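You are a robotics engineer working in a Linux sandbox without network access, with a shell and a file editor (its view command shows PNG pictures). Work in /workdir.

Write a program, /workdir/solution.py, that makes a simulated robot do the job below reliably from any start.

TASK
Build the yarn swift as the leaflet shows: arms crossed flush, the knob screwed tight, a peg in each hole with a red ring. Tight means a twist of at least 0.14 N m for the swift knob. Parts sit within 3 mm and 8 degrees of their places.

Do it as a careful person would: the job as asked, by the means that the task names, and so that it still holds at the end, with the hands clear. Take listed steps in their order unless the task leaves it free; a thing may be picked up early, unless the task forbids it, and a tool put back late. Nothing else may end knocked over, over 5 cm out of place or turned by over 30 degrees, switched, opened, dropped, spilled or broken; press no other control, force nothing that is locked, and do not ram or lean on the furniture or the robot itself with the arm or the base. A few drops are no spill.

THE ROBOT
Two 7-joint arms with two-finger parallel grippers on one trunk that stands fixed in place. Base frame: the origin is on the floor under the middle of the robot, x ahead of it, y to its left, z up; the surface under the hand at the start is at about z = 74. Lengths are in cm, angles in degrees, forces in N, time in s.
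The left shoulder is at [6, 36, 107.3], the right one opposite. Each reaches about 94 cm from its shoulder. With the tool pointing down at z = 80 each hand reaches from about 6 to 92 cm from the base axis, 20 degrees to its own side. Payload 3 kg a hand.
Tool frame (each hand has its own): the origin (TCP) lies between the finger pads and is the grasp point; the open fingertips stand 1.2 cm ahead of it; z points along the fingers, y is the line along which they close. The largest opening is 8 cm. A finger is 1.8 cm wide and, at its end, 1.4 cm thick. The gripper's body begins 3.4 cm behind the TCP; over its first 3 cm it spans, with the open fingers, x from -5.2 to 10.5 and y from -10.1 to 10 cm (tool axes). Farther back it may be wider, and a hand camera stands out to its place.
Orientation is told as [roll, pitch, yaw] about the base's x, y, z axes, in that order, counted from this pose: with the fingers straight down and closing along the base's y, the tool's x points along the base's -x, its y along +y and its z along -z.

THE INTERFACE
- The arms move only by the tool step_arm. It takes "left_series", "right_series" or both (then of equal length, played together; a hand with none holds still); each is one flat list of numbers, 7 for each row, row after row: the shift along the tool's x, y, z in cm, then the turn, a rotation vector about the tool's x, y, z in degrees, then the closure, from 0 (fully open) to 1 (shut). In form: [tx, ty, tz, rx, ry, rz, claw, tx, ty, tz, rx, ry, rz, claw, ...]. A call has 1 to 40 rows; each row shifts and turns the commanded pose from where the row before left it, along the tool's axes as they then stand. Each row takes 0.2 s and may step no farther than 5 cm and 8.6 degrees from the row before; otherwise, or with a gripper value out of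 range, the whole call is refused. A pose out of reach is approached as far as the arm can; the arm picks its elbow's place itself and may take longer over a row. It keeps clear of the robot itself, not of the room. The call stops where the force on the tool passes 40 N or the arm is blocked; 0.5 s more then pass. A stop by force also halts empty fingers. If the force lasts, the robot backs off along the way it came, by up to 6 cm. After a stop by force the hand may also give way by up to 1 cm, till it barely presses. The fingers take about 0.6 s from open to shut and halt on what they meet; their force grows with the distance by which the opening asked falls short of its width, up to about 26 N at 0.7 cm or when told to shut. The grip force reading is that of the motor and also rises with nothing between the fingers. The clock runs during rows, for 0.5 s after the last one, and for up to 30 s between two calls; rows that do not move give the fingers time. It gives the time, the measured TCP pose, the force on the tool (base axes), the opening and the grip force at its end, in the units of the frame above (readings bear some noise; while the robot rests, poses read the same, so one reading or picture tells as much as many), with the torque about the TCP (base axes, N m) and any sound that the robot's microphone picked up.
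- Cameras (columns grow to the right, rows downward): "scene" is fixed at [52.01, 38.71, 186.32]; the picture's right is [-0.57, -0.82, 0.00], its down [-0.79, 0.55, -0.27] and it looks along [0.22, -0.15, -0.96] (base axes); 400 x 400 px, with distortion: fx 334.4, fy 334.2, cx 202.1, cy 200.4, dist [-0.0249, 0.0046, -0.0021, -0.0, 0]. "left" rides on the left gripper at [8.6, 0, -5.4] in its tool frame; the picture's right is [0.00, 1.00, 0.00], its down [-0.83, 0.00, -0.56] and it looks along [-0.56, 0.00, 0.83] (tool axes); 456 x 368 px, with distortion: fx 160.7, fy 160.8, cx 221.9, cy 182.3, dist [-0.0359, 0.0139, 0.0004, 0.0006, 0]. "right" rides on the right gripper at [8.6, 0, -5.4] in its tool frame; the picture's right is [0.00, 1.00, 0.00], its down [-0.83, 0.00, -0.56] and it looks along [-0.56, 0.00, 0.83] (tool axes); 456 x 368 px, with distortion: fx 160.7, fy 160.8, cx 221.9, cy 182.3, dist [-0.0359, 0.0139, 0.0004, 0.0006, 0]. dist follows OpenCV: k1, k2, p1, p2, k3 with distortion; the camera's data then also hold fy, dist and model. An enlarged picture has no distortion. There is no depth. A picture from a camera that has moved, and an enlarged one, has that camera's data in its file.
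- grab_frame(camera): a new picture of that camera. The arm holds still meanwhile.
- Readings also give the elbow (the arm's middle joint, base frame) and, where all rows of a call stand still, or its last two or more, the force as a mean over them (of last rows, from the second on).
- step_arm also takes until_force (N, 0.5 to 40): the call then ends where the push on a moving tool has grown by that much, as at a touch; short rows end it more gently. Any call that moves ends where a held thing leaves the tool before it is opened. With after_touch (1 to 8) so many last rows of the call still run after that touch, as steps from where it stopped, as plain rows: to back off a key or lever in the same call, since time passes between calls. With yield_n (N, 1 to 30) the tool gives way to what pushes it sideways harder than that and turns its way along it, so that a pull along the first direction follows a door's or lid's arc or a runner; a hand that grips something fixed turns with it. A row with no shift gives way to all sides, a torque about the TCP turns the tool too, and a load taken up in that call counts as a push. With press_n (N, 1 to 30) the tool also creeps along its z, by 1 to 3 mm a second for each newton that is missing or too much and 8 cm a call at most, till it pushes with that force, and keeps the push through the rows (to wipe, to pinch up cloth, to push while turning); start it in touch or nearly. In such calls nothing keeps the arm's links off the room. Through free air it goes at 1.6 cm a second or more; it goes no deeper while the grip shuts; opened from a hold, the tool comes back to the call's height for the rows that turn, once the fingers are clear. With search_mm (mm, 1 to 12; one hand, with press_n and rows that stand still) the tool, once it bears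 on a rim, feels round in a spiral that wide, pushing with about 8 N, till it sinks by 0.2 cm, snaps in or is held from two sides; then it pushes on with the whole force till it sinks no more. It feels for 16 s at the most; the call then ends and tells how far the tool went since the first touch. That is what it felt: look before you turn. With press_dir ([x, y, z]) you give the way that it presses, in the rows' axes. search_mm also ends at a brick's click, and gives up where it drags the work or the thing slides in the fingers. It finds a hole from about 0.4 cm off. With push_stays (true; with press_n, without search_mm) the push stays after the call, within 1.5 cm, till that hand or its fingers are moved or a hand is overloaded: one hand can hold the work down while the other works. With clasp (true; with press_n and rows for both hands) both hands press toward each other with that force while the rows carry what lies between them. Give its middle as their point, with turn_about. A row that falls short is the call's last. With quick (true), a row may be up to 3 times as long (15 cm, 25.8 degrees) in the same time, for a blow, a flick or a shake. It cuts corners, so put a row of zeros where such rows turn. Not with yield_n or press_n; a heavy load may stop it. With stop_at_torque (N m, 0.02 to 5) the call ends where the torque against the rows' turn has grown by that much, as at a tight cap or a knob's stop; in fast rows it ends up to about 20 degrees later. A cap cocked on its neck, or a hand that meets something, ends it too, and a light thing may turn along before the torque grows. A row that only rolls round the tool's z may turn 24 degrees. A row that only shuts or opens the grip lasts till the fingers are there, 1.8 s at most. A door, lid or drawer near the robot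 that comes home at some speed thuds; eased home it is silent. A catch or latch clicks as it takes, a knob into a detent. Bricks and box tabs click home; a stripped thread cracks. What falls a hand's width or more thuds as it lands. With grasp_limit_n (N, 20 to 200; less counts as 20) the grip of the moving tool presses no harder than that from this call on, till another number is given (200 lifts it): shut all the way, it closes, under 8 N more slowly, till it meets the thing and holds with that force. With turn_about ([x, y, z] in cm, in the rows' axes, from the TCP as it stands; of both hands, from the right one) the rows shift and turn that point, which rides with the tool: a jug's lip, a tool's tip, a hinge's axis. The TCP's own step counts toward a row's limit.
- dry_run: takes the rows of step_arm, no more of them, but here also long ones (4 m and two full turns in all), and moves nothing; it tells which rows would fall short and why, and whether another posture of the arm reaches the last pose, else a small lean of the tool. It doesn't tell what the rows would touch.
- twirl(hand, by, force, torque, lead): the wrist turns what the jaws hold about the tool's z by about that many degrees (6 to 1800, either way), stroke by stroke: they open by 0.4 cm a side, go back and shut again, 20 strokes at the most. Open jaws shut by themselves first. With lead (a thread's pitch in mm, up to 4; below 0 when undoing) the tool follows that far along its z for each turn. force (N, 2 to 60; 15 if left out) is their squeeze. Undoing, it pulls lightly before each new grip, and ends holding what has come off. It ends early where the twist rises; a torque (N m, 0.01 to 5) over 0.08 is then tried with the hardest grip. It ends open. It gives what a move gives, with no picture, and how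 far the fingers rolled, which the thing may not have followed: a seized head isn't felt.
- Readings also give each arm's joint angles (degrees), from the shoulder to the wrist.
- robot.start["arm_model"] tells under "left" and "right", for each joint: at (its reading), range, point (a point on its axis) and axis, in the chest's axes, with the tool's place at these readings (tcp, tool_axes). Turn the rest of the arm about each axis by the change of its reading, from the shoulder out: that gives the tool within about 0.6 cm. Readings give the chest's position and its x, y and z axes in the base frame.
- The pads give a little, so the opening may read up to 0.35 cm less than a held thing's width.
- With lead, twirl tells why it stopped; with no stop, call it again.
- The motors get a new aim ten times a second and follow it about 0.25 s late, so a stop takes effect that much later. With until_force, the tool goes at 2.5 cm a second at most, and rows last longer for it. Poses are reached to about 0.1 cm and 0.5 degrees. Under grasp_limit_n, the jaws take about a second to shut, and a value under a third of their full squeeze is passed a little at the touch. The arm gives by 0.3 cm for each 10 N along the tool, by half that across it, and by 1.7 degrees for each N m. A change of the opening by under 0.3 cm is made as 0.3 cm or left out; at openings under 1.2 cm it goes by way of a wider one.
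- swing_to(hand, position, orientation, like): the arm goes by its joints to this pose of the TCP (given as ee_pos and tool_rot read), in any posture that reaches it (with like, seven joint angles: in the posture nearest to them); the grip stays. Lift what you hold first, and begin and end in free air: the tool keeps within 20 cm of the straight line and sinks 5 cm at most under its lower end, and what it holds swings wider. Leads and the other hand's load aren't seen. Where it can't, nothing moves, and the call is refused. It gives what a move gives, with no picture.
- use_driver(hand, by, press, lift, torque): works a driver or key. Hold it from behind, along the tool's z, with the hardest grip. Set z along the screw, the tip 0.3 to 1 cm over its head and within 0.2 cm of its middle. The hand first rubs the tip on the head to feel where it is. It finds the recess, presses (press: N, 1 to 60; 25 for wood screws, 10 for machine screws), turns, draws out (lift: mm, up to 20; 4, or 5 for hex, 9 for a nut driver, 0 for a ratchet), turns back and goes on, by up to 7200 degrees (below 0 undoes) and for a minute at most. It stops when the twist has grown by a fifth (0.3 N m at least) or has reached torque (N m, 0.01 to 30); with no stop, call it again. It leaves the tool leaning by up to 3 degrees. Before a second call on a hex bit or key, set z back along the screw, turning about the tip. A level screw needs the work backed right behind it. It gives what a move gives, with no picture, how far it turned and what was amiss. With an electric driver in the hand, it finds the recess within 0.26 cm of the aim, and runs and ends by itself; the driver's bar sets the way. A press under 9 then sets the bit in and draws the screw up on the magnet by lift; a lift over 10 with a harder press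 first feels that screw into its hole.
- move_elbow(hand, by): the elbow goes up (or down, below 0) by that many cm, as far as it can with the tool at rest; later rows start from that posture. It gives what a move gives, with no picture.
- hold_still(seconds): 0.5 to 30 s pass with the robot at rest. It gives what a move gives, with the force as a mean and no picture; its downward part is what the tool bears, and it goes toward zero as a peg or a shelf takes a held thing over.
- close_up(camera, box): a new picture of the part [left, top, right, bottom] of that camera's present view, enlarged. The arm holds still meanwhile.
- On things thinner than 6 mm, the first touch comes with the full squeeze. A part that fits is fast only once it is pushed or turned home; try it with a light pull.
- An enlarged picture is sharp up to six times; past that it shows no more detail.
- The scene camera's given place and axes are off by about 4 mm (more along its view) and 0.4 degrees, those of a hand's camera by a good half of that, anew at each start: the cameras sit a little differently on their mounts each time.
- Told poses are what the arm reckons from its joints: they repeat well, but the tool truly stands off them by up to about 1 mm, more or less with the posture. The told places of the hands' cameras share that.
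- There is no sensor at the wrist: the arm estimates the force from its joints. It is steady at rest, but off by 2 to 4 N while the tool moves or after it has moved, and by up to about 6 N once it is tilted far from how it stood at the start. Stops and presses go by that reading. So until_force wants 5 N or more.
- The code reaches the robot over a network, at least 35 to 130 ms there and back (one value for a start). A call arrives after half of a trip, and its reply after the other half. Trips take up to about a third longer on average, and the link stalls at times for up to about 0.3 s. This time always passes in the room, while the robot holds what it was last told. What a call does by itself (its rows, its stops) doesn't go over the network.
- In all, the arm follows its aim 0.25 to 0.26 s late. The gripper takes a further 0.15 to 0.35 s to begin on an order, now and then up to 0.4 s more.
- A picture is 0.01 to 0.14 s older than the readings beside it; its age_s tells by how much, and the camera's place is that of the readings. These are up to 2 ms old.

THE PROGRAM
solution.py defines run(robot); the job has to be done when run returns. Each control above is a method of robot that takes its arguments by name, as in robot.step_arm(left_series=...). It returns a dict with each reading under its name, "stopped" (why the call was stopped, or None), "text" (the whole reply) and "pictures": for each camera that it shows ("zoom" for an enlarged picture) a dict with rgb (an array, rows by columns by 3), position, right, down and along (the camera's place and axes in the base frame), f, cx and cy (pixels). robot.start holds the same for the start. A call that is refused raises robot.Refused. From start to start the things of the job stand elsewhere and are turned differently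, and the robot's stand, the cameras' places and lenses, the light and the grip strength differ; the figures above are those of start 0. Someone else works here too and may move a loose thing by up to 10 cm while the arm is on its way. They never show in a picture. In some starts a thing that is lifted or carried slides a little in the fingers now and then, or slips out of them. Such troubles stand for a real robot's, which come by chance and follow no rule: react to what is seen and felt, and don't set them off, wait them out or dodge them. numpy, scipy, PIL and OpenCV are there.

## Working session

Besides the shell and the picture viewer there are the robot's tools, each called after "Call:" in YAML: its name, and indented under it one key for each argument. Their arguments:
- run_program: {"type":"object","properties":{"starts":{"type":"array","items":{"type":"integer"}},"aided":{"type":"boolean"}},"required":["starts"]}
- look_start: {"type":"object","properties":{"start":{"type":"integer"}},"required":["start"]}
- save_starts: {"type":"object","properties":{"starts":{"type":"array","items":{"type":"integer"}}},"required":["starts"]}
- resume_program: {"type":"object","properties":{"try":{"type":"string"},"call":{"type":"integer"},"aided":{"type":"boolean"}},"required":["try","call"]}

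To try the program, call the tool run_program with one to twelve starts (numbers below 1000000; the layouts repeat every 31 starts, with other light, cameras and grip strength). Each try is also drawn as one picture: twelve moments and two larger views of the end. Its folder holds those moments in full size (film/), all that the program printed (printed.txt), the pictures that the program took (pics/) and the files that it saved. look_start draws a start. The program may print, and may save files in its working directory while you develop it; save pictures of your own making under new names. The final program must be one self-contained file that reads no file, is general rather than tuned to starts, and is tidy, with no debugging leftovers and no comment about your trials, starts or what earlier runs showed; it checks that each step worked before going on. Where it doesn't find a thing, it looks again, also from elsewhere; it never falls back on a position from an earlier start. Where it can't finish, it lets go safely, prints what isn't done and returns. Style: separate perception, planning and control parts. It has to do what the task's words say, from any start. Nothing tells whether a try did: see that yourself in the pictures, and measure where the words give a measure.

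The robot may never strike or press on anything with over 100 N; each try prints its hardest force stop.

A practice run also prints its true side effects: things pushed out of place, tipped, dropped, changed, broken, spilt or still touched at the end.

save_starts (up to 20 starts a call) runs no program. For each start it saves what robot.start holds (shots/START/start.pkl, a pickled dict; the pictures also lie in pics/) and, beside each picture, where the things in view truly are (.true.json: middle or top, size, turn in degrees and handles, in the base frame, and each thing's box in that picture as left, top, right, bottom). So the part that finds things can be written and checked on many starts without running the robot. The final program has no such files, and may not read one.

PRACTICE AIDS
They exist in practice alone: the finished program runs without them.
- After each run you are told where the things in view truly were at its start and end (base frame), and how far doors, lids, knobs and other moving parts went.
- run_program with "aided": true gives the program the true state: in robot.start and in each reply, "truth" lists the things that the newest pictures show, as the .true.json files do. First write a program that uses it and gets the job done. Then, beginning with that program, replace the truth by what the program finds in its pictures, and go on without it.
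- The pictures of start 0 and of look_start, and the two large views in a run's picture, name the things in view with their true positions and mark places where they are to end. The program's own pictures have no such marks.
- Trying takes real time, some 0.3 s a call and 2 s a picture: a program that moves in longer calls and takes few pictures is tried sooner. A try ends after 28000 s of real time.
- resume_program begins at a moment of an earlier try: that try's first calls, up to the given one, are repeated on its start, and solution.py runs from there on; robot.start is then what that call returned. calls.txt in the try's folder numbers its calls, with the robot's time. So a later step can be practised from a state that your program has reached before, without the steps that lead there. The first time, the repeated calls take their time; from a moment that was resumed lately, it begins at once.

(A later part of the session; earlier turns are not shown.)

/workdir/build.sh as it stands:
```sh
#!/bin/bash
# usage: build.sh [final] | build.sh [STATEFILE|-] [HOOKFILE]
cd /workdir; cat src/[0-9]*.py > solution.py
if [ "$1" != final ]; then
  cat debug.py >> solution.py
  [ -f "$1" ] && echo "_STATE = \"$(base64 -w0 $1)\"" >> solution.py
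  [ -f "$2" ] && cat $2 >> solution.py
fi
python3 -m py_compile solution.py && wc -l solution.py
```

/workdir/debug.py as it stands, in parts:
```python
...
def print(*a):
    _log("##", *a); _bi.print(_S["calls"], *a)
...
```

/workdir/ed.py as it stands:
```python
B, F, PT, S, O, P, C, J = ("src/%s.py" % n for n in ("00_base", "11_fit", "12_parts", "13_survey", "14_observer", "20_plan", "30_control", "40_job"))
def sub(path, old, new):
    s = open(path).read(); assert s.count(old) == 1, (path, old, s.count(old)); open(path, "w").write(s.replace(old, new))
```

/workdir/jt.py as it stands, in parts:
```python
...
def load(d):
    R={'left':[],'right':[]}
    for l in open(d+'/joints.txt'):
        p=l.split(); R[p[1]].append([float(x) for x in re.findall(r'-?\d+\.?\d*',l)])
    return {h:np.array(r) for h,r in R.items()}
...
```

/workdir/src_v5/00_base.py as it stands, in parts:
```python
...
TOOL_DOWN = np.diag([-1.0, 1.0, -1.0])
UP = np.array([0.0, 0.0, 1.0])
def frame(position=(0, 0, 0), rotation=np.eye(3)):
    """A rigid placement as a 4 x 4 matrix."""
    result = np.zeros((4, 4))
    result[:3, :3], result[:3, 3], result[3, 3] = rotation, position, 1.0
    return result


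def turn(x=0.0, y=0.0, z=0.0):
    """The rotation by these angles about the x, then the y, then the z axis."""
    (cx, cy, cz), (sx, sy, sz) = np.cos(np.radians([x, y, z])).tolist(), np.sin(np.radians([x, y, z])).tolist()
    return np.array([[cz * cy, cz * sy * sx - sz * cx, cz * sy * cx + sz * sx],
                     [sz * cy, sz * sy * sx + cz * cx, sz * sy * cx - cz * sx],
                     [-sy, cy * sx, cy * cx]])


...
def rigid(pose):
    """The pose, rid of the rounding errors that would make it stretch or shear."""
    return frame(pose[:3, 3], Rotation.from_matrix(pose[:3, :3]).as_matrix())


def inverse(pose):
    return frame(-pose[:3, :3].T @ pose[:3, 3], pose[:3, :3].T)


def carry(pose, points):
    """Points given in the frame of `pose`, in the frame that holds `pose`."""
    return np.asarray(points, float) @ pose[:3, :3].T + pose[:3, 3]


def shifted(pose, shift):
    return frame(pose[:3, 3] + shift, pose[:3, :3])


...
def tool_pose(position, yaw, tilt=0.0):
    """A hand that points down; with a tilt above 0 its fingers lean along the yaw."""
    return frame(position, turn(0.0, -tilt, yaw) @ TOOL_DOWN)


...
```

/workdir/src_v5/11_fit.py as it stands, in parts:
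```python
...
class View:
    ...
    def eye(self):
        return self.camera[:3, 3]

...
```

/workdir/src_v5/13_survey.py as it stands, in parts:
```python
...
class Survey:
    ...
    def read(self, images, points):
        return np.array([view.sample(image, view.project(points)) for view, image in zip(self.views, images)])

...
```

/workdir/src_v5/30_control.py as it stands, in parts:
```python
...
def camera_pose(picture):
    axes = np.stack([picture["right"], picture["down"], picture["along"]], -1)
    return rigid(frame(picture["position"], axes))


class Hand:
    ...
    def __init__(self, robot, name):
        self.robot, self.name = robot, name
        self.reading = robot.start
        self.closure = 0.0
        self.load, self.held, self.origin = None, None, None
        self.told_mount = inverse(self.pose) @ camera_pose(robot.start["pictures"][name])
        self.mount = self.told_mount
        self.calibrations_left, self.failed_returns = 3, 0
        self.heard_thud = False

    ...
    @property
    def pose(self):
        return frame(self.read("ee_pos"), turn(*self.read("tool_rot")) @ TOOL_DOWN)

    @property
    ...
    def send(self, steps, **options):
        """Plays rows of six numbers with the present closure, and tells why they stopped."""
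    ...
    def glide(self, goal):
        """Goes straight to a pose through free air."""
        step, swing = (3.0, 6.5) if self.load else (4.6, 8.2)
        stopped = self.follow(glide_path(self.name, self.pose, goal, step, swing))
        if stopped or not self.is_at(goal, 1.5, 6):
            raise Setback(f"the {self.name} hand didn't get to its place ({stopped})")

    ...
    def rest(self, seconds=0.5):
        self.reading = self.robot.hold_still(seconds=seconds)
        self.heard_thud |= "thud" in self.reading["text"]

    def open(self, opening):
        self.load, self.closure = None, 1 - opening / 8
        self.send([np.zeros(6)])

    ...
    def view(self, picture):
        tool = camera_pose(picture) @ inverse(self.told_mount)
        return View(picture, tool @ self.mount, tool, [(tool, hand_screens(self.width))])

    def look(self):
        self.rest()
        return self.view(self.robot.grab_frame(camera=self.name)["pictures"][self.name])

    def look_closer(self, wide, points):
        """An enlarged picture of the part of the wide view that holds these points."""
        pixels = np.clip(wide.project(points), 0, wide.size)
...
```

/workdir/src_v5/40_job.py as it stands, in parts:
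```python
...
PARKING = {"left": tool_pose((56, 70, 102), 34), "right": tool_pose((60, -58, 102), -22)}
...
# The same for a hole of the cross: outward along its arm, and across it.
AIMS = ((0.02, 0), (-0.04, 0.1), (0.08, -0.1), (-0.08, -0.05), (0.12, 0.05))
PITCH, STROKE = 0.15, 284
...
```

```bash
cd /workdir; cat > t15.py <<'E'
import json,sys,re,glob,numpy as np,pickle,zlib
exec(open('src/00_base.py').read())
np.set_printoptions(precision=3,suppress=True,linewidth=200,floatmode='fixed',sign='+')
class U(pickle.Unpickler):
    def find_class(s,m,n):
        try: return super().find_class(m,n)
        except Exception: return type(n,(tuple,),{'__new__':lambda c,*a:tuple.__new__(c,a)})
import io
def cam(j): return rigid(frame(j['position'],np.stack([j['right'],j['down'],j['along']],-1)))
for d in sorted(glob.glob('runs/056_start*')):
    st=U(io.BytesIO(zlib.decompress(open(d+'/state0.z','rb').read()))).load()
    J={}
    for l in open(d+'/joints.txt'):
        n,h=l.split()[:2]; v=[eval(x) for x in re.findall(r'\[[^]]*\]',l)]
        J[int(n)]=(h,frame(v[0],turn(*v[1])@TOOL_DOWN),v[1])
    calls=[l.split() for l in open(d+'/calls.txt') if l[0].isdigit()]
    pic=[int(c[0]) for c in calls if c[-1] in('grab_frame','close_up')]
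    fs=sorted(glob.glob(d+'/pics/*.json'),key=lambda f:int(f.split('/')[-1].split('_')[0]))[3:]
    E={'left':[],'right':[]}; M={'left':[],'right':[]}
    for n,f in zip(pic,fs):
        h=f.split('_')[-1][:-5]
        if h=='zoom': continue
        k=max(i for i in J if i<n and J[i][0]==h)
        m=inverse(J[k][1])@cam(json.load(open(f)))
        e=m@inverse(st['hands'][h]['told_mount'])
        E[h].append(np.r_[carry(e,(0,0,8.5))-(0,0,8.5)]); M[h].append(m[:3,3])
    print(d[-3:],*[ '%s told %s mean %s tip %s sd %s |'%(h[0],st['hands'][h]['told_mount'][:3,3],np.median(M[h],0),np.median(E[h],0),(1.48*np.median(abs(E[h]-np.median(E[h],0)),0)).round(2).tolist()) for h in E])
E
python3 t15.py
```

```text
179 l told [+8.610 +0.030 -5.350] mean [+8.623 -0.007 -5.348] tip [+0.007 -0.050 +0.006] sd [0.04, 0.06, 0.03] | r told [+8.500 +0.010 -5.485] mean [+8.539 +0.011 -5.450] tip [+0.025 -0.007 +0.027] sd [0.03, 0.02, 0.02] |
180 l told [+8.530 +0.015 -5.360] mean [+8.560 +0.036 -5.355] tip [+0.022 +0.013 -0.004] sd [0.04, 0.03, 0.03] | r told [+8.580 -0.035 -5.440] mean [+8.579 -0.013 -5.448] tip [-0.007 +0.037 -0.009] sd [0.04, 0.03, 0.02] |
181 l told [+8.491 -0.015 -5.375] mean [+8.504 +0.004 -5.340] tip [+0.018 +0.027 +0.038] sd [0.04, 0.08, 0.01] | r told [+8.610 -0.025 -5.450] mean [+8.595 +0.009 -5.440] tip [-0.012 +0.002 +0.014] sd [0.03, 0.03, 0.04] |
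182 l told [+8.531 -0.040 -5.405] mean [+8.558 +0.013 -5.380] tip [+0.025 +0.035 +0.027] sd [0.04, 0.03, 0.02] | r told [+8.580 +0.015 -5.470] mean [+8.587 +0.016 -5.455] tip [+0.008 -0.027 +0.013] sd [0.03, 0.04, 0.03] |
183 l told [+8.590 +0.070 -5.380] mean [+8.597 +0.032 -5.367] tip [-0.006 -0.028 +0.012] sd [0.03, 0.03, 0.03] | r told [+8.510 -0.005 -5.450] mean [+8.548 -0.009 -5.451] tip [+0.030 -0.002 -0.011] sd [0.03, 0.03, 0.02] |
184 l told [+8.530 -0.020 -5.390] mean [+8.538 +0.016 -5.365] tip [+0.002 +0.043 +0.028] sd [0.03, 0.04, 0.03] | r told [+8.590 -0.005 -5.450] mean [+8.575 -0.007 -5.460] tip [-0.002 +0.001 -0.002] sd [0.03, 0.02, 0.02] |
185 l told [+8.549 +0.031 -5.365] mean [+8.584 +0.031 -5.375] tip [+0.032 -0.021 -0.007] sd [0.03, 0.04, 0.02] | r told [+8.540 -0.015 -5.460] mean [+8.562 -0.019 -5.450] tip [+0.010 -0.012 +0.004] sd [0.03, 0.03, 0.03] |
186 l told [+8.510 -0.040 -5.370] mean [+8.544 +0.001 -5.355] tip [+0.045 +0.039 +0.023] sd [0.05, 0.06, 0.02] | r told [+8.610 -0.020 -5.470] mean [+8.575 +0.009 -5.455] tip [-0.023 +0.017 +0.018] sd [0.03, 0.03, 0.03] |
187 l told [+8.551 +0.030 -5.365] mean [+8.563 +0.039 -5.370] tip [+0.009 +0.030 -0.006] sd [0.03, 0.03, 0.03] | r told [+8.570 -0.045 -5.430] mean [+8.561 -0.012 -5.450] tip [+0.003 +0.030 -0.015] sd [0.02, 0.03, 0.03] |
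188 l told [+8.480 -0.030 -5.380] mean [+8.531 +0.013 -5.342] tip [+0.048 +0.058 +0.040] sd [0.05, 0.06, 0.02] | r told [+8.620 -0.034 -5.450] mean [+8.594 +0.005 -5.453] tip [-0.012 +0.017 +0.011] sd [0.03, 0.03, 0.02] |
189 l told [+8.600 +0.000 -5.390] mean [+8.594 -0.010 -5.360] tip [-0.003 -0.025 +0.036] sd [0.03, 0.04, 0.02] | r told [+8.560 +0.030 -5.445] mean [+8.549 +0.010 -5.453] tip [-0.006 -0.047 +0.002] sd [0.04, 0.04, 0.03] |
190 l told [+8.570 -0.085 -5.370] mean [+8.542 -0.051 -5.352] tip [-0.027 +0.030 +0.004] sd [0.03, 0.04, 0.03] | r told [+8.600 +0.045 -5.450] mean [+8.573 +0.030 -5.445] tip [-0.038 -0.023 -0.005] sd [0.04, 0.04, 0.02] |
```

```bash
cd /workdir; cat > h10.py <<'E'
def _HOOK(job):
    rng = np.random.default_rng(1)
    for name, pos, yaw, tilt in (("left", (74, 14, 97), -93, 20), ("right", (70, -12, 97), 80, 0), ("right", (72, -8, 97), -2, 12)):
        hand = job.hands[name]
        other = job.hands["left" if name == "right" else "right"]
        other.glide(PARKING[other.name])
        hand.glide(shifted(hand.pose, 0 * UP)); hand.glide(tool_pose(pos, yaw, tilt)); hand.glide(tool_pose(pos, yaw, tilt))
        def true():
            hand.rest(); r0 = hand.pose
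            g = job.robot.grab_frame(camera=name)
            t = camera_pose(g["pictures"][name]) @ inverse(hand.told_mount)
            return t, r0
        def move(t, shift, count, **o):
            step = np.r_[t[:3, :3].T @ shift / count, 0, 0, 0]
            hand.send([step] * count, **o)
        tip = np.array([0, 0, 8.3]) if not tilt else tool_pose(pos, yaw, tilt)[:3, :3].T @ [0, 0, -8.3]
        t, r = true(); E = {"up": [], "down": [], "read": [], "readang": []}
        for k in range(9):
            for kind, dz, o in (("up", 1.05, {}), ("hover", -0.38, {}), ("down", -0.67, dict(until_force=7))):
                s = np.r_[rng.normal(0, 0.06, 2), dz]
                move(t, s, 3 if kind == "down" else 1, **o)
                t2, r = true()
                E.setdefault(kind, []).append(np.r_[carry(t2, tip) - carry(t, tip) - s, s[:2]]); E["read"].append(carry(r, tip) - carry(t2, tip))
                E["readang"].append(Rotation.from_matrix(r[:3, :3] @ t2[:3, :3].T).as_rotvec(degrees=True))
                t = t2
        for k, v in E.items():
            v = np.array(v)
            _bi.print(name, yaw, k, "mean", np.mean(v, 0)[:3].round(3).tolist(), "sd", np.std(v, 0)[:3].round(3).tolist(), "slope", [round(np.polyfit(v[:, 3 + i], v[:, i], 1)[0], 2) for i in range(2)] if v.shape[1] > 3 else "")
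    return True
E
./build.sh - h10.py
```

```text
2653 solution.py
```

Call:
run_program:
  starts: [186]
  aided: true

```text
start 186: the program ran to its end; ended at 210 s after 261 calls; force stops 0; side effects: none; picture: runs/057_start186/film.png
truly, at the start (base frame, cm): swift foot middle [84.1, 28.0, 78.2], turned 170.0 degrees; bearing ring middle [69.9, -0.6, 74.5], turned -138.0 degrees; lower swift arm middle [77.0, 47.2, 75.0], turned -1.0 degrees; upper swift arm middle [83.6, 64.1, 75.0], turned 175.0 degrees; skein peg middle [81.0, -6.0, 79.9], turned -90.0 degrees; skein peg middle [81.0, -11.0, 79.9], turned -90.0 degrees; skein peg middle [81.0, -16.0, 79.9], turned -90.0 degrees; skein peg middle [81.0, -21.0, 79.9], turned -90.0 degrees; swift knob middle [78.1, 9.3, 75.3], turned -29.0 degrees
truly, at the end (base frame, cm): swift foot middle [84.1, 28.0, 78.2], turned 170.0 degrees; bearing ring middle [69.9, -0.6, 74.5], turned -138.0 degrees; lower swift arm middle [77.0, 47.2, 75.0], turned -1.0 degrees; upper swift arm middle [83.6, 64.1, 75.0], turned 175.0 degrees; skein peg middle [81.0, -6.0, 79.9], turned -90.0 degrees; skein peg middle [81.0, -11.0, 79.9], turned -90.0 degrees; skein peg middle [81.0, -16.0, 79.9], turned -90.0 degrees; skein peg middle [81.0, -21.0, 79.9], turned -90.0 degrees; swift knob middle [78.1, 9.3, 75.3], turned -29.0 degrees
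left -93 up mean [-0.013, -0.004, -0.029] sd [0.058, 0.032, 0.035] slope [np.float64(-0.13), np.float64(0.08)]
left -93 down mean [0.012, 0.004, 0.006] sd [0.033, 0.036, 0.045] slope [np.float64(-0.28), np.float64(-0.02)]
left -93 read mean [-0.113, -0.073, 0.059] sd [0.013, 0.016, 0.016] slope 
left -93 readang mean [-0.086, 0.075, 0.007] sd [0.008, 0.008, 0.006] slope 
left -93 hover mean [-0.002, 0.0, 0.028] sd [0.036, 0.024, 0.029] slope [np.float64(-0.82), np.float64(0.04)]
right 80 up mean [-0.019, 0.001, -0.026] sd [0.026, 0.032, 0.029] slope [np.float64(0.34), np.float64(0.29)]
right 80 down mean [0.005, 0.006, 0.016] sd [0.015, 0.048, 0.039] slope [np.float64(-0.07), np.float64(-0.56)]
right 80 read mean [0.039, -0.032, 0.027] sd [0.01, 0.018, 0.013] slope 
right 80 readang mean [0.016, 0.003, 0.085] sd [0.023, 0.011, 0.008] slope 
right 80 hover mean [0.009, -0.008, 0.013] sd [0.044, 0.043, 0.03] slope [np.float64(0.13), np.float64(-0.28)]
right -2 up mean [-0.005, 0.013, -0.007] sd [0.036, 0.033, 0.03] slope [np.float64(0.1), np.float64(-0.03)]
right -2 down mean [-0.005, -0.018, -0.015] sd [0.036, 0.027, 0.031] slope [np.float64(0.01), np.float64(-0.24)]
right -2 read mean [-0.016, -0.009, 0.014] sd [0.017, 0.011, 0.014] slope 
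right -2 readang mean [-0.076, 0.016, -0.011] sd [0.008, 0.01, 0.017] slope 
right -2 hover mean [0.014, 0.002, 0.015] sd [0.029, 0.046, 0.051] slope [np.float64(-0.05), np.float64(-0.02)]
```

```bash
cd /workdir; cat > t16.py <<'E'
import re,glob,sys,numpy as np
rows=[]
for f in sorted(glob.glob('runs/%s*/log.txt'%sys.argv[1])):
    for l in open(f):
        if 'held peg' in l:
            d=[float(x) for x in re.search(r' d \[([^]]*)\]',l).group(1).split()]
        if 'depth_in_hole' in l:
            m=re.search(r'out.y ([-+0-9.]+) \| aimed x ([-0-9.]+) y ([-0-9.]+) z ([-0-9.]+).*dlean ([0-9.]+) dyaw ([-0-9.]+)',l)
            o,x,y,z,lean,dy=map(float,m.groups())
            rows.append((round(o*(y+d[1]*float(sys.argv[2])),2),round(o*y,2),lean,f[14:17]))
rows.sort()
print(' '.join('%+.2f%s'%(r[0],'(MISS %.1f raw%+.2f)'%(r[2],r[1]) if r[2]>0.45 else '') for r in rows))
E
python3 t16.py 056 1
```

```text
-0.10(MISS 2.6 raw-0.06) -0.06 -0.05(MISS 1.6 raw-0.02) -0.04 -0.03 -0.03 -0.03 -0.02 -0.02 -0.02 -0.02 -0.02 -0.02 -0.02 -0.01 -0.01 -0.01 -0.01 +0.00 +0.00 -0.00 +0.00 +0.00 +0.00 +0.01(MISS 1.3 raw-0.08) +0.01 +0.01 +0.01 +0.01 +0.01 +0.01 +0.02 +0.02 +0.02 +0.02 +0.02 +0.02 +0.02 +0.03 +0.03 +0.03 +0.03 +0.04 +0.04 +0.04 +0.04 +0.04 +0.05 +0.05 +0.05(MISS 0.6 raw+0.05) +0.05(MISS 0.7 raw+0.05) +0.05 +0.06 +0.06 +0.07(MISS 1.2 raw+0.06) +0.08(MISS 1.1 raw+0.02) +0.12 +0.19(MISS 1.9 raw+0.06)
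```

```bash
cd /workdir; cat > h10.py <<'E'
def _HOOK(job):
    rng = np.random.default_rng(1)
    for name, pos, yaw, tilt in (("left", (74, 14, 97), -93, 20), ("right", (70, -12, 97), 80, 0), ("right", (72, -8, 97), -2, 12), ("right", (60, -20, 97), 70, 0)):
        hand = job.hands[name]
        other = job.hands["left" if name == "right" else "right"]
        other.glide(PARKING[other.name])
        hand.glide(tool_pose(pos, yaw, tilt)); hand.glide(tool_pose(pos, yaw, tilt))
        tip = tool_pose(pos, yaw, tilt)[:3, :3].T @ [0, 0, -8.3]
        def move(shift, count, **o):
            t = hand.pose
            hand.send([np.r_[t[:3, :3].T @ shift / count, 0, 0, 0]] * count, **o); hand.rest()
            return carry(hand.pose, tip) - carry(t, tip) - shift
        for mode in ("plain", "slow"):
            E = []
            for k in range(6):
                move(np.r_[rng.normal(0, 0.1, 2), 1.7], 1); move(np.r_[rng.normal(0, 0.06, 2), -0.38], 1)
                E.append(np.r_[move(np.r_[0, 0, -0.67], 3 if mode == "plain" else 10, until_force=7), move(np.r_[0, 0, -0.67], 3 if mode == "plain" else 10, until_force=7)])
            _bi.print(name, yaw, mode, "mean", np.mean(E, 0).round(3).tolist(), "sd", np.std(E, 0).round(3).tolist())
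    return True
E
./build.sh - h10.py
```

```text
2643 solution.py
```

Call:
run_program:
  starts: [186]
  aided: true

```text
start 186: the program ran to its end; ended at 512 s after 396 calls; force stops 0; side effects: none; picture: runs/058_start186/film.png
truly, at the start (base frame, cm): swift foot middle [84.1, 28.0, 78.2], turned 170.0 degrees; bearing ring middle [69.9, -0.6, 74.5], turned -138.0 degrees; lower swift arm middle [77.0, 47.2, 75.0], turned -1.0 degrees; upper swift arm middle [83.6, 64.1, 75.0], turned 175.0 degrees; skein peg middle [81.0, -6.0, 79.9], turned -90.0 degrees; skein peg middle [81.0, -11.0, 79.9], turned -90.0 degrees; skein peg middle [81.0, -16.0, 79.9], turned -90.0 degrees; skein peg middle [81.0, -21.0, 79.9], turned -90.0 degrees; swift knob middle [78.1, 9.3, 75.3], turned -29.0 degrees
truly, at the end (base frame, cm): swift foot middle [84.1, 28.0, 78.2], turned 170.0 degrees; bearing ring middle [69.9, -0.6, 74.5], turned -138.0 degrees; lower swift arm middle [77.0, 47.2, 75.0], turned -1.0 degrees; upper swift arm middle [83.6, 64.1, 75.0], turned 175.0 degrees; skein peg middle [81.0, -6.0, 79.9], turned -90.0 degrees; skein peg middle [81.0, -11.0, 79.9], turned -90.0 degrees; skein peg middle [81.0, -16.0, 79.9], turned -90.0 degrees; skein peg middle [81.0, -21.0, 79.9], turned -90.0 degrees; swift knob middle [78.1, 9.3, 75.3], turned -29.0 degrees
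left -93 plain mean [0.027, 0.015, 0.015, -0.01, 0.0, -0.012] sd [0.036, 0.024, 0.036, 0.018, 0.012, 0.031]
left -93 slow mean [0.027, -0.015, 0.06, -0.01, 0.0, 0.005] sd [0.016, 0.03, 0.034, 0.008, 0.013, 0.024]
right 80 plain mean [0.015, 0.002, 0.038, -0.012, -0.003, -0.003] sd [0.023, 0.018, 0.015, 0.013, 0.012, 0.046]
right 80 slow mean [-0.0, 0.003, -0.065, -0.007, 0.005, -0.018] sd [0.039, 0.039, 0.038, 0.029, 0.013, 0.041]
right -2 plain mean [0.002, 0.025, 0.005, -0.02, -0.017, -0.012] sd [0.036, 0.03, 0.022, 0.027, 0.025, 0.028]
right -2 slow mean [0.025, -0.008, -0.035, 0.042, -0.023, -0.043] sd [0.029, 0.038, 0.038, 0.046, 0.027, 0.009]
right 70 plain mean [0.019, 0.009, 0.013, -0.025, -0.013, 0.005] sd [0.019, 0.022, 0.027, 0.032, 0.022, 0.019]
right 70 slow mean [-0.03, 0.005, -0.017, 0.007, 0.007, -0.008] sd [0.038, 0.019, 0.015, 0.018, 0.014, 0.016]
```

```bash
cd /workdir; python3 - <<'E'
from ed import *
sub(C, '''        self.reading = robot.start
        self.closure = 0.0
''', '''        self.reading = robot.start
        self.closure, self.offset = 0.0, np.eye(4)
''')
sub(C, '''    def pose(self):
        return frame(self.read("ee_pos"), turn(*self.read("tool_rot")) @ TOOL_DOWN)
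''', '''    def told_pose(self):
        return frame(self.read("ee_pos"), turn(*self.read("tool_rot")) @ TOOL_DOWN)

    @property
    def pose(self):
        """The tool's pose as its camera's place gives it; the told one differs by up to a millimetre, with posture."""
        return self.told_pose @ self.offset
''')
sub(C, '''        self.rest()
        return self.view(self.robot.grab_frame(camera=self.name)["pictures"][self.name])
''', '''        self.rest()
        wide = self.view(self.robot.grab_frame(camera=self.name)["pictures"][self.name])
        self.offset = inverse(self.told_pose) @ wide.tool
        return wide
''')
sub(J, 'AIMS = ((0.02, 0), (-0.04, 0.1), (0.08, -0.1), (-0.08, -0.05), (0.12, 0.05))', 'AIMS = ((0.01, 0), (0, 0), (0.06, 0.04), (-0.06, -0.04), (0.1, -0.08), (-0.1, 0.08))')
E
awk 'length>120{print FILENAME":"FNR": "length}' src/*.py; cat src/12_parts.py; sed -n 1,330p src/20_plan.py
```

```text
src/20_plan.py:367: 123
src/20_plan.py:562: 125
src/20_plan.py:655: 126
src/40_job.py:543: 121


# =============================================================================
# Perception: the parts of the kit, each with its origin in the middle of its underside
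# =============================================================================

TABLE = 74.0
BASE_RADIUS, BASE_TOP, HUB_TOP, SPINDLE_TOP = 7.95, 2.0, 4.0, 8.4
ARM_LENGTH, ARM_WIDTH, ARM_HEIGHT = 35.0, 3.4, 2.0
HOLE_RADII = (8.5, 12.0, 15.5)
PEG_LENGTH, TENON = 10.8, 1.5
RACK_HEIGHT, RACK_HOLES = 2.0, (-7.5, -2.5, 2.5, 7.5)
ARMS = ("lower arm", "upper arm")
PEGS = ("peg 1", "peg 2", "peg 3", "peg 4")
SEAT = {"ring": 4.0, "lower arm": 5.0, "upper arm": 5.0, "knob": 7.2}

Part = namedtuple("Part", "shape boxes balls")


def box(half_x, half_y, bottom, top):
    return [(-half_x, -half_y, bottom), (half_x, half_y, top)]


def balls(xs, ys, zs, radius):
    return np.array([(x, y, z, radius) for x in xs for y in ys for z in zs])


def ball_ring(ring_radius, z, radius):
    points, _ = circle(ring_radius, (0, 0, z), radius)
    return np.c_[points, np.full(len(points), radius)]


def block(half_x, half_y, top):
    corners = itertools.product((-half_x, half_x), (-half_y, half_y), (0, top))
    edges = [(a, b) for a, b in itertools.combinations(corners, 2) if np.count_nonzero(np.subtract(a, b)) == 1]
    return Blocks([box(half_x, half_y, 0, top)], edges, [])


def swift_arm(notch_up):
    end, side, notch, top = ARM_LENGTH / 2, ARM_WIDTH / 2, 1.75, ARM_HEIGHT
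    cut, whole = (top, 0.0) if notch_up else (0.0, top)
    boxes = [[(-end, -side, 0), (-notch, side, top)], [(notch, -side, 0), (end, side, top)],
             box(notch + 0.1, side, *sorted((whole, top / 2)))]
    flank = [(-end, whole), (end, whole), (end, cut), (notch, cut), (notch, top / 2),
             (-notch, top / 2), (-notch, cut), (-end, cut)]
    edges = []
    for (x, z), (x2, z2) in zip(flank, flank[1:] + flank[:1]):
        edges += [((x, y, z), (x2, y, z2)) for y in (-side, side)] + [((x, -side, z), (x, side, z))]
    marks = [(0.445, (0, 0, top / 2 if notch_up else top))]
    for x, radius in itertools.product(HOLE_RADII, (1.04, 0.642, 0.525)):
        marks += [(radius, (way * x, 0, top + 0.02)) for way in (-1, 1)]
    return Part(Blocks(boxes, edges, marks), np.array(boxes),
                balls(np.linspace(-16.6, 16.6, 29), (-0.75, 0.75), (1.0,), 1.15))


PARTS = {
    "foot": Part(
        Turned([(0, 0), (7.78, 0), (7.95, 0.28), (7.95, 1.61), (7.36, 2.0), (3.4, 2.0), (2.2, 3.0),
                (2.2, HUB_TOP), (0.392, HUB_TOP), (0.392, 7.27), (0.4, 7.28), (0.4, 8.26),
                (0.298, 8.42), (0, 8.42)], creases=(7, 8, 9, 12), spacing=0.2),
        np.array([box(7.4, 3.1, 0, 2), box(3.1, 7.4, 0, 2), box(5.7, 5.7, 0, 2),
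                  box(2.0, 2.0, 2, HUB_TOP), box(0.4, 0.4, HUB_TOP, SPINDLE_TOP)]),
        np.vstack([ball_ring(r, 0.8, 1.1) for r in (7.0, 5.3, 3.6)] + [ball_ring(1.3, 3.0, 1.1),
                  balls((0,), (0,), np.arange(4.4, 8.1, 0.6), 0.45)])),
    "ring": Part(
        Turned([(0, 0), (1.5, 0), (1.5, 1.0), (0, 1.0)], creases=(2,), marks=[(0.427, 1.0)], spacing=0.1),
        np.array([box(1.55, 0.9, 0, 1), box(0.9, 1.55, 0, 1), box(1.3, 1.3, 0, 1)]),
        ball_ring(1.0, 0.5, 0.65)),
    "lower arm": swift_arm(notch_up=True),
    "upper arm": swift_arm(notch_up=False),
    "knob": Part(
        Turned([(0, 0), (1.094, 0), (1.094, 0.62), (1.682, 1.12), (1.682, 2.07), (1.5, 2.31), (0, 2.6)],
               spacing=0.1),
        np.array([box(1.75, 1.0, 1.0, 2.5), box(1.0, 1.75, 1.0, 2.5), box(1.45, 1.45, 1.0, 2.5),
                  box(1.1, 1.1, 0, 1.0)]),
        np.vstack([ball_ring(0.7, 1.55, 1.1), balls((0,), (0,), (0.7,), 1.2)])),
    "peg": Part(
        Turned([(0, 0), (0.35, 0), (0.498, 0.22), (0.498, TENON), (0.795, TENON), (0.795, 2.2),
                (0.648, 3.0), (0.648, 9.2), (0.89, 10.0), (0.6, PEG_LENGTH), (0, PEG_LENGTH)], spacing=0.12),
        np.array([box(0.55, 0.55, 0, TENON), box(0.85, 0.85, TENON, PEG_LENGTH)]),
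        balls((0,), (0,), np.linspace(0.7, 9.95, 13), 0.9)),
    "rack": Part(block(10.0, 2.21, RACK_HEIGHT), np.array([box(10.0, 2.21, 0, RACK_HEIGHT)]),
                 balls(np.linspace(-9, 9, 16), (-1.25, 0.0, 1.25), (1.0,), 1.15)),
}


def kind_of(name):
    return "peg" if name in PEGS else name


def part_of(name):
    return PARTS[kind_of(name)]


def placed_balls(name, pose):
    own = part_of(name).balls
    return np.c_[carry(pose, own[:, :3]), own[:, 3]]


def middle_of(name, pose):
    return carry(pose, part_of(name).balls[:, :3].mean(0))


def upright_pivot(name, pose):
    """A frame on a part that stands level at its middle, however the part lies."""
    return inverse(pose) @ level(middle_of(name, pose), yaw_of(pose))


def resting(name, position, yaw, lean=0.0):
    """The pose of a part that rests on a level surface at `position`; a round one may lean along the yaw."""
    pose = frame(rotation=turn(0.0, lean, yaw))
    depth = (part_of(name).shape.profile @ (np.sin(np.radians(abs(lean))), -pose[2, 2])).max() if lean else 0.0
    return shifted(pose, position - middle_of(name, pose) * [1, 1, 0] + depth * UP)


def hand_screens(opening):
    """The boxes of the fingers and of the gripper's body that hide things from its camera."""
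    half = opening / 2
    boxes = [[(-3.0, -10.5, -9.0), (2.3, 10.5, -3.65)]]
    for near, far, wide, back, front in ((-0.1, 1.55, 1.0, -1.0, 1.3), (0.5, 2.2, 1.15, -2.0, -0.6),
                                         (0.6, 3.0, 1.25, -3.7, -1.8)):
        boxes.append([(-wide, half + near, back), (wide, half + far, front)])
        boxes.append([(-wide, -half - far, back), (wide, -half - near, front)])
    return np.array(boxes)


# =============================================================================
# Planning: the hands' shape and reach, and the ways to hold each part
# =============================================================================

SHOULDERS = {"left": np.array([6.0, 36.0, 107.3]), "right": np.array([6.0, -36.0, 107.3])}
UPPER_ARM, FOREARM = 32.6, 39.3
FOREARM_BOXES = np.array([[(-22, -10.5, -5.3), (3.5, 10.5, 5.3)]])
WRIST_MIDDLE = {"left": -45.0, "right": 45.0}
WRIST_SPAN, WRIST_BACKBEND = 148.0, 20.0
STEEP = 40.0
SWEEP = float(np.hypot(ARM_LENGTH / 2, ARM_WIDTH / 2))
LOOK_HEIGHT = 6.0
TIPPED = 30.0

# width: across the part where it is held; tips: height of the fingertips over its underside.
Hold = namedtuple("Hold", "width openings tips tilts offsets")
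HOLDS = {
    "foot": Hold(0.8, (3.5,), 4.9, range(-30, 31, 5), (0,)),
    "ring": Hold(3.0, (5.0, 4.0), 0.18, range(-32, 33, 4), (0,)),
    "lower arm": Hold(3.4, (5.6, 4.4), 0.22, range(-28, 17, 4), (0, -2, 2)),
    "upper arm": Hold(3.4, (5.6, 4.4), 0.22, range(-28, 17, 4), (-3.2, 3.2, -3.8, 3.8)),
    "knob": Hold(3.4, (5.4, 4.4), 0.75, range(-32, 33, 4), (0,)),
    "peg": Hold(1.3, (3.4, 2.6), 7.0, range(-20, 21, 4), (0,)),
}
# For a round part that has tipped over: the places along its axis where it may be held,
# and how far the fingertips reach under that axis.
TIPPED_HOLDS = {"ring": ((0.5,), 0.6), "knob": ((1.6,), 0.75), "peg": ((8.0, 6.0, 4.2), 0.6)}

Grasp = namedtuple("Grasp", "hand pose grip opening cost")


def hold_of(name):
    return HOLDS[kind_of(name)]


def tip_depth(tilt):
    """How far the lowest corner of the fingertips is under the TCP."""
    return 1.2 * np.cos(np.radians(tilt)) + 0.7 * np.sin(np.radians(abs(tilt)))


def grip_on(name, tilt=0.0, offset=0.0):
    """Where the tool stands in the frame of an upright part that it holds."""
    return tool_pose((offset, 0, hold_of(name).tips + tip_depth(tilt)), 0, tilt)


def is_tipped(name, pose):
    return name not in ARMS and lean_of(pose) > TIPPED


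@functools.lru_cache(maxsize=None)
def hand_boxes(opening):
    """The hand as boxes in its own frame: seven for body, fittings, camera and wrist, then the fingers."""
    half = opening / 2
    boxes = [box(2.2, 10.2, -10.5, -3.5), box(3.2, 3.2, -11.0, -8.0), [(-5.3, -1.6, -8.3), (-2.2, 1.6, -4.0)],
             [(7.7, -1.4, -8.2), (10.6, 1.4, -4.7)], [(2.2, -0.7, -10.0), (8.0, 0.7, -6.5)],
             box(4.6, 10.0, -16.0, -10.5), box(5.5, 5.5, -26.0, -16.0)]
    for near, far, wide, back, front in ((0.0, 1.45, 0.85, -0.9, 1.2), (0.6, 2.0, 1.05, -2.0, -0.9),
                                         (0.7, 2.7, 1.1, -3.5, -2.0)):
        boxes.append([(-wide, half + near, back), (wide, half + far, front)])
        boxes.append([(-wide, -half - far, back), (wide, -half - near, front)])
    return np.array(boxes)


HAND_BODY = hand_boxes(0)[:7]


def clearance(poses, boxes, spheres):
    """The least distance between the boxes, at any of the poses, and the spheres."""
    least = 10.0
    low, high = boxes[:, 0].min(0), boxes[:, 1].max(0)
    for pose in poses:
        local = (spheres[:, :3] - pose[:3, 3]) @ pose[:3, :3]
        near = ((local > low - 5) & (local < high + 5)).all(-1)
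        if near.any():
            outside = np.maximum(np.maximum(boxes[:, 0] - local[near, None], local[near, None] - boxes[:, 1]), 0)
            least = min(least, (np.linalg.norm(outside, axis=-1).min(-1) - spheres[near, 3]).min())
    return least


def spacing(these, those):
    """The least level distance between two sets of spheres."""
    distances = np.linalg.norm(these[:, None, :2] - those[:, :2], axis=-1) - these[:, None, 3] - those[:, 3]
    return distances.min(initial=50.0)


def lowest(pose, boxes):
    """The height over the table of the lowest corner of the boxes."""
    return pose[2, 3] + (boxes * pose[2, :3]).min(1).sum(-1).min() - TABLE


def wrist_offset(hand, tool):
    """Where the wrist is, seen from the shoulder, when the tool stands at this pose."""
    offset, axis = tool[:3, 3] - SHOULDERS[hand], tool[:3, 2]
    outward = offset - (offset @ axis) * axis
    return offset - 20.7 * axis - 8.8 * outward / np.linalg.norm(outward)


def spare_reach(hand, tool):
    """How much farther the arm could stretch."""
    return UPPER_ARM + FOREARM - np.linalg.norm(wrist_offset(hand, tool))


def forearm_pose(hand, tool):
    """A frame in the wrist whose x axis points away from the elbow."""
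    wrist = wrist_offset(hand, tool)
    distance = np.linalg.norm(wrist)
    bend = np.arccos(min((FOREARM ** 2 - UPPER_ARM ** 2 + distance ** 2) / (2 * FOREARM * distance), 1.0))
    return frame(SHOULDERS[hand] + wrist, turn(0.0, np.degrees(bend - np.arcsin(wrist[2] / distance)), azimuth(wrist)))


def bearing(hand, position):
    return azimuth(np.asarray(position)[:2] - SHOULDERS[hand][:2])


def wrist_turn(hand, tool):
    """The tool's yaw, counted from the middle of what the wrist allows there."""
    return wrapped(yaw_of(tool) - bearing(hand, tool[:3, 3]) - WRIST_MIDDLE[hand])


def wrist_yaw(hand, position, turned):
    return bearing(hand, position) + WRIST_MIDDLE[hand] + turned


def nearest_hand(position):
    return min(HANDS, key=lambda hand: gap(position, SHOULDERS[hand]))


def within_reach(hand, position, limit):
    """The position, drawn toward the shoulder till it is no farther away than the limit."""
    excess = max(gap(position, SHOULDERS[hand]) - limit, 0.0)
    return np.asarray(position, float) - excess * heading(bearing(hand, position))


def eased(steps):
    """The shares of a way after each of about this many steps, with shorter ones at both ends."""
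    count = int(np.ceil(steps + 2)) if steps > 0.5 else 1
    speeds = np.minimum(np.minimum(np.arange(1, count + 1), np.arange(count, 0, -1)), 3)
    return np.cumsum(speeds) / speeds.sum()


def glide_path(hand, start, goal, step, swing):
    """Poses along a straight line, turning the way that the wrist allows."""
    yaws = [wrist_yaw(hand, p[:3, 3], wrist_turn(hand, p)) for p in (start, goal)]
    leans = [turn(z=-yaw) @ p[:3, :3] for yaw, p in zip(yaws, (start, goal))]
    bend = Rotation.from_matrix(leans[0].T @ leans[1]).as_rotvec()
    shift = goal[:3, 3] - start[:3, 3]
    steps = max(np.linalg.norm(shift) / step, (abs(yaws[1] - yaws[0]) + np.degrees(np.linalg.norm(bend))) / swing)
    return [frame(start[:3, 3] + share * shift,
                  turn(z=yaws[0] + share * (yaws[1] - yaws[0])) @ leans[0]
                  @ Rotation.from_rotvec(share * bend).as_matrix())
            for share in eased(steps)]


def slide_path(pose, shift, angle, step):
    """The motions by which an arm is shifted and turned about its middle, `step` cm apart at its ends."""
    steps = (np.linalg.norm(shift) + np.radians(abs(angle)) * SWEEP) / step
    return [shifted(orbit(pose[:3, 3], share * angle), share * shift) for share in eased(steps)]


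def upright_grips(name, pose, toward, tilts):
    """Ways to grip an upright part, as (cost, the part turned to suit the hand, grip)."""
    hold = hold_of(name)
    spins = (0, 180) if name in ARMS else toward - yaw_of(pose) + np.arange(-180, 180, 7.5)
    grips = [(abs(tilt) / 8 + abs(offset) - min(np.abs(hold.offsets)), grip_on(name, tilt, offset))
             for tilt in tilts or hold.tilts for offset in hold.offsets]
    for turned in (pose @ level(yaw=spin) for spin in spins):
        awkward = abs(wrapped(yaw_of(turned) - toward)) / 90
        yield from ((cost + awkward, turned, grip) for cost, grip in grips)


def tipped_grips(name, pose, toward):
    """Ways to grip a round part that has tipped over, across its axis."""
    (stations, dip), axis = TIPPED_HOLDS[kind_of(name)], pose[:3, 2]
    for yaw in azimuth(axis) + np.arange(0, 360, 180 if lean_of(pose) < 155 else 30):
        along = np.cross(heading(yaw + 90), axis)
        along /= np.linalg.norm(along)
        turned = frame(pose[:3, 3], np.c_[along, np.cross(axis, along), axis])
        for tilt, station in itertools.product(range(-48, 29, 4), stations):
            grip = inverse(turned) @ tool_pose(carry(pose, station * UP) + (tip_depth(tilt) - dip) * UP, yaw, tilt)
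            if clearance([grip], HAND_BODY, part_of(name).balls) > 0.2:
                yield abs(tilt) / 24 + abs(wrapped(yaw - toward)) / 180, turned, grip


def least_lean(name, grip):
    """The smallest lean at which the hand can bring a held part down on the table; None if there is none."""
    for lean in (-90, 90, 0) if name in PEGS else (0,) if name in ARMS else sorted(range(-104, 105, 4), key=abs):
        tool = resting(name, TABLE * UP, 0, lean) @ grip
        if lowest(tool, HAND_BODY) > 0.7 and tool[2, 2] < -0.5:
            return lean
    return None


# =============================================================================
# Planning: what is where
# =============================================================================

Hole = namedtuple("Hole", "arm offset position")


class World:
    """Where the things are, which of them are on the swift, and where lost ones were last seen."""

    def __init__(self):
        self.poses, self.mounted, self.lost = {}, [], {}
        self.redness = {name: np.zeros(len(HOLE_RADII)) for name in ARMS}
        self.axis = np.zeros(3)
        self.backdrop = np.zeros((0, 4))
        self.inset = np.zeros(GRID.shape[:2])

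    def move(self, name, pose):
        """Notes a new pose; the whole swift goes along with its foot, and with an arm that is on it."""
        change = np.eye(4)
        if name == "foot":
            change = frame(pose[:3, 3] - self.axis)
        elif name in ARMS and name in self.mounted:
            change = flattened(pose) @ inverse(flattened(self.poses[name]))
        for other in self.poses.keys() & {"foot", *self.mounted}:
            self.poses[other] = change @ self.poses[other]
        self.axis, self.poses[name] = carry(change, self.axis), pose
        self.lost.pop(name, None)

    def mount(self, name, pose):
        self.move(name, pose)
        self.mounted.append(name)

    def take(self, name):
        """Notes that a part has left its place, and returns that."""
        self.mounted = [other for other in self.mounted if other != name]
        return self.poses.pop(name)

    def forget(self, name):
        """Notes that a thing has to be searched for; the rack is fixed, and the swift holds together."""
        fixed = (name == "rack" or name in self.mounted and name in ("ring", *ARMS)
                 or name == "foot" and "lower arm" in self.mounted)
        if name in self.poses and not fixed:
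            self.lost[name] = self.take(name)

    def supposing(self, name, pose):
        """A copy of the world in which a thing has moved to this pose."""
        world = copy.copy(self)
        world.poses, world.lost = dict(self.poses), dict(self.lost)
        world.move(name, pose)
        return world

    def missing(self):
        return [name for name in ("foot", *ARMS, "rack", *PEGS, "ring", "knob") if name not in self.poses]

    def loose(self, names):
        return [name for name in names if name in self.poses and name not in self.mounted]

    def planted(self):
        return [name for name in PEGS if name in self.mounted]

    def riding(self, name):
        """The things that move when this one is slid."""
        return self.mounted + ["foot"] if name in self.mounted else [name]

    def seated(self, name):
        """Whether a part is down on the spindle; the knob only has to be on its thread."""
        position = self.poses[name][:3, 3]
        excess = position[2] - TABLE - SEAT[name]
        return gap(position, self.axis) < 0.5 and -0.5 < excess < (1.4 if name == "knob" else 0.5)

    def on_base(self, name):
        middle = middle_of(name, self.poses[name])
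        return gap(middle, self.axis) < BASE_RADIUS and middle[2] > TABLE + BASE_TOP

    def spindle_hints(self, name):
        """The place on the spindle of a part that was lost right over it."""
        if name in SEAT and name in self.lost and gap(self.lost[name][:3, 3], self.axis) < 1.5:
            return [level(self.axis + (SEAT[name] + 0.5) * UP, yaw_of(self.lost[name]))]
        return []

    def spheres(self, without=()):
        return np.vstack([self.backdrop] + [placed_balls(name, pose) for name, pose in self.poses.items()
                                            if name not in without])

    def screens(self, without=()):
        return [(pose, part_of(name).boxes) for name, pose in self.poses.items() if name not in without]

    def edge_distance(self, position):
        """How far inside the table's edge a position lies."""
        cell = np.round((np.asarray(position)[:2] - GRID[0, 0]) / CELL).astype(int)
        return self.inset[tuple(np.clip(cell, 0, np.array(self.inset.shape) - 1))]

    def peg_at(self, position):
        return any(np.linalg.norm(pose[:3, 3] - position) < 2 and not is_tipped(name, pose)
                   for name, pose in self.poses.items() if name in PEGS)

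    def hole(self, arm, offset):
        """A hole of an arm, with the position of a peg that is seated in it."""
        return Hole(arm, offset, carry(self.poses[arm], (offset, 0, ARM_HEIGHT - TENON)))

    def empty_holes(self):
        """The holes with red rings that have no peg yet."""
        holes = [self.hole(arm, way * HOLE_RADII[self.redness[arm].argmax()]) for arm in ARMS for way in (-1, 1)]
        return [hole for hole in holes if not self.peg_at(hole.position)]

    def rack_holes(self):
        """The positions in the rack where a further peg could stand."""
        positions = carry(self.poses["rack"], [(x, 0, RACK_HEIGHT - TENON) for x in RACK_HOLES])
        return [position for position in positions if not self.peg_at(position)]


# =============================================================================
# Planning: grasps, places and routes
# =============================================================================

Slide = namedtuple("Slide", "arm shift angle")
Push = namedtuple("Push", "cost start shift")
RIGHTING_GRIP = tool_pose((0, 0, 8), 0, 50)
SPOTS = [np.array([x, y, TABLE]) for x in np.arange(56, 84, 2.5) for y in np.arange(-45, 70, 2.5)]


def first(option):
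    return option[0]


def cost_of(grasp):
    return grasp.cost if grasp else np.inf


class Planner:
    """Chooses sites, grasps and routes that keep clear of everything in the world.

    The methods named pick_... plan a grasp for one purpose; they return None where there is none.
    """
```

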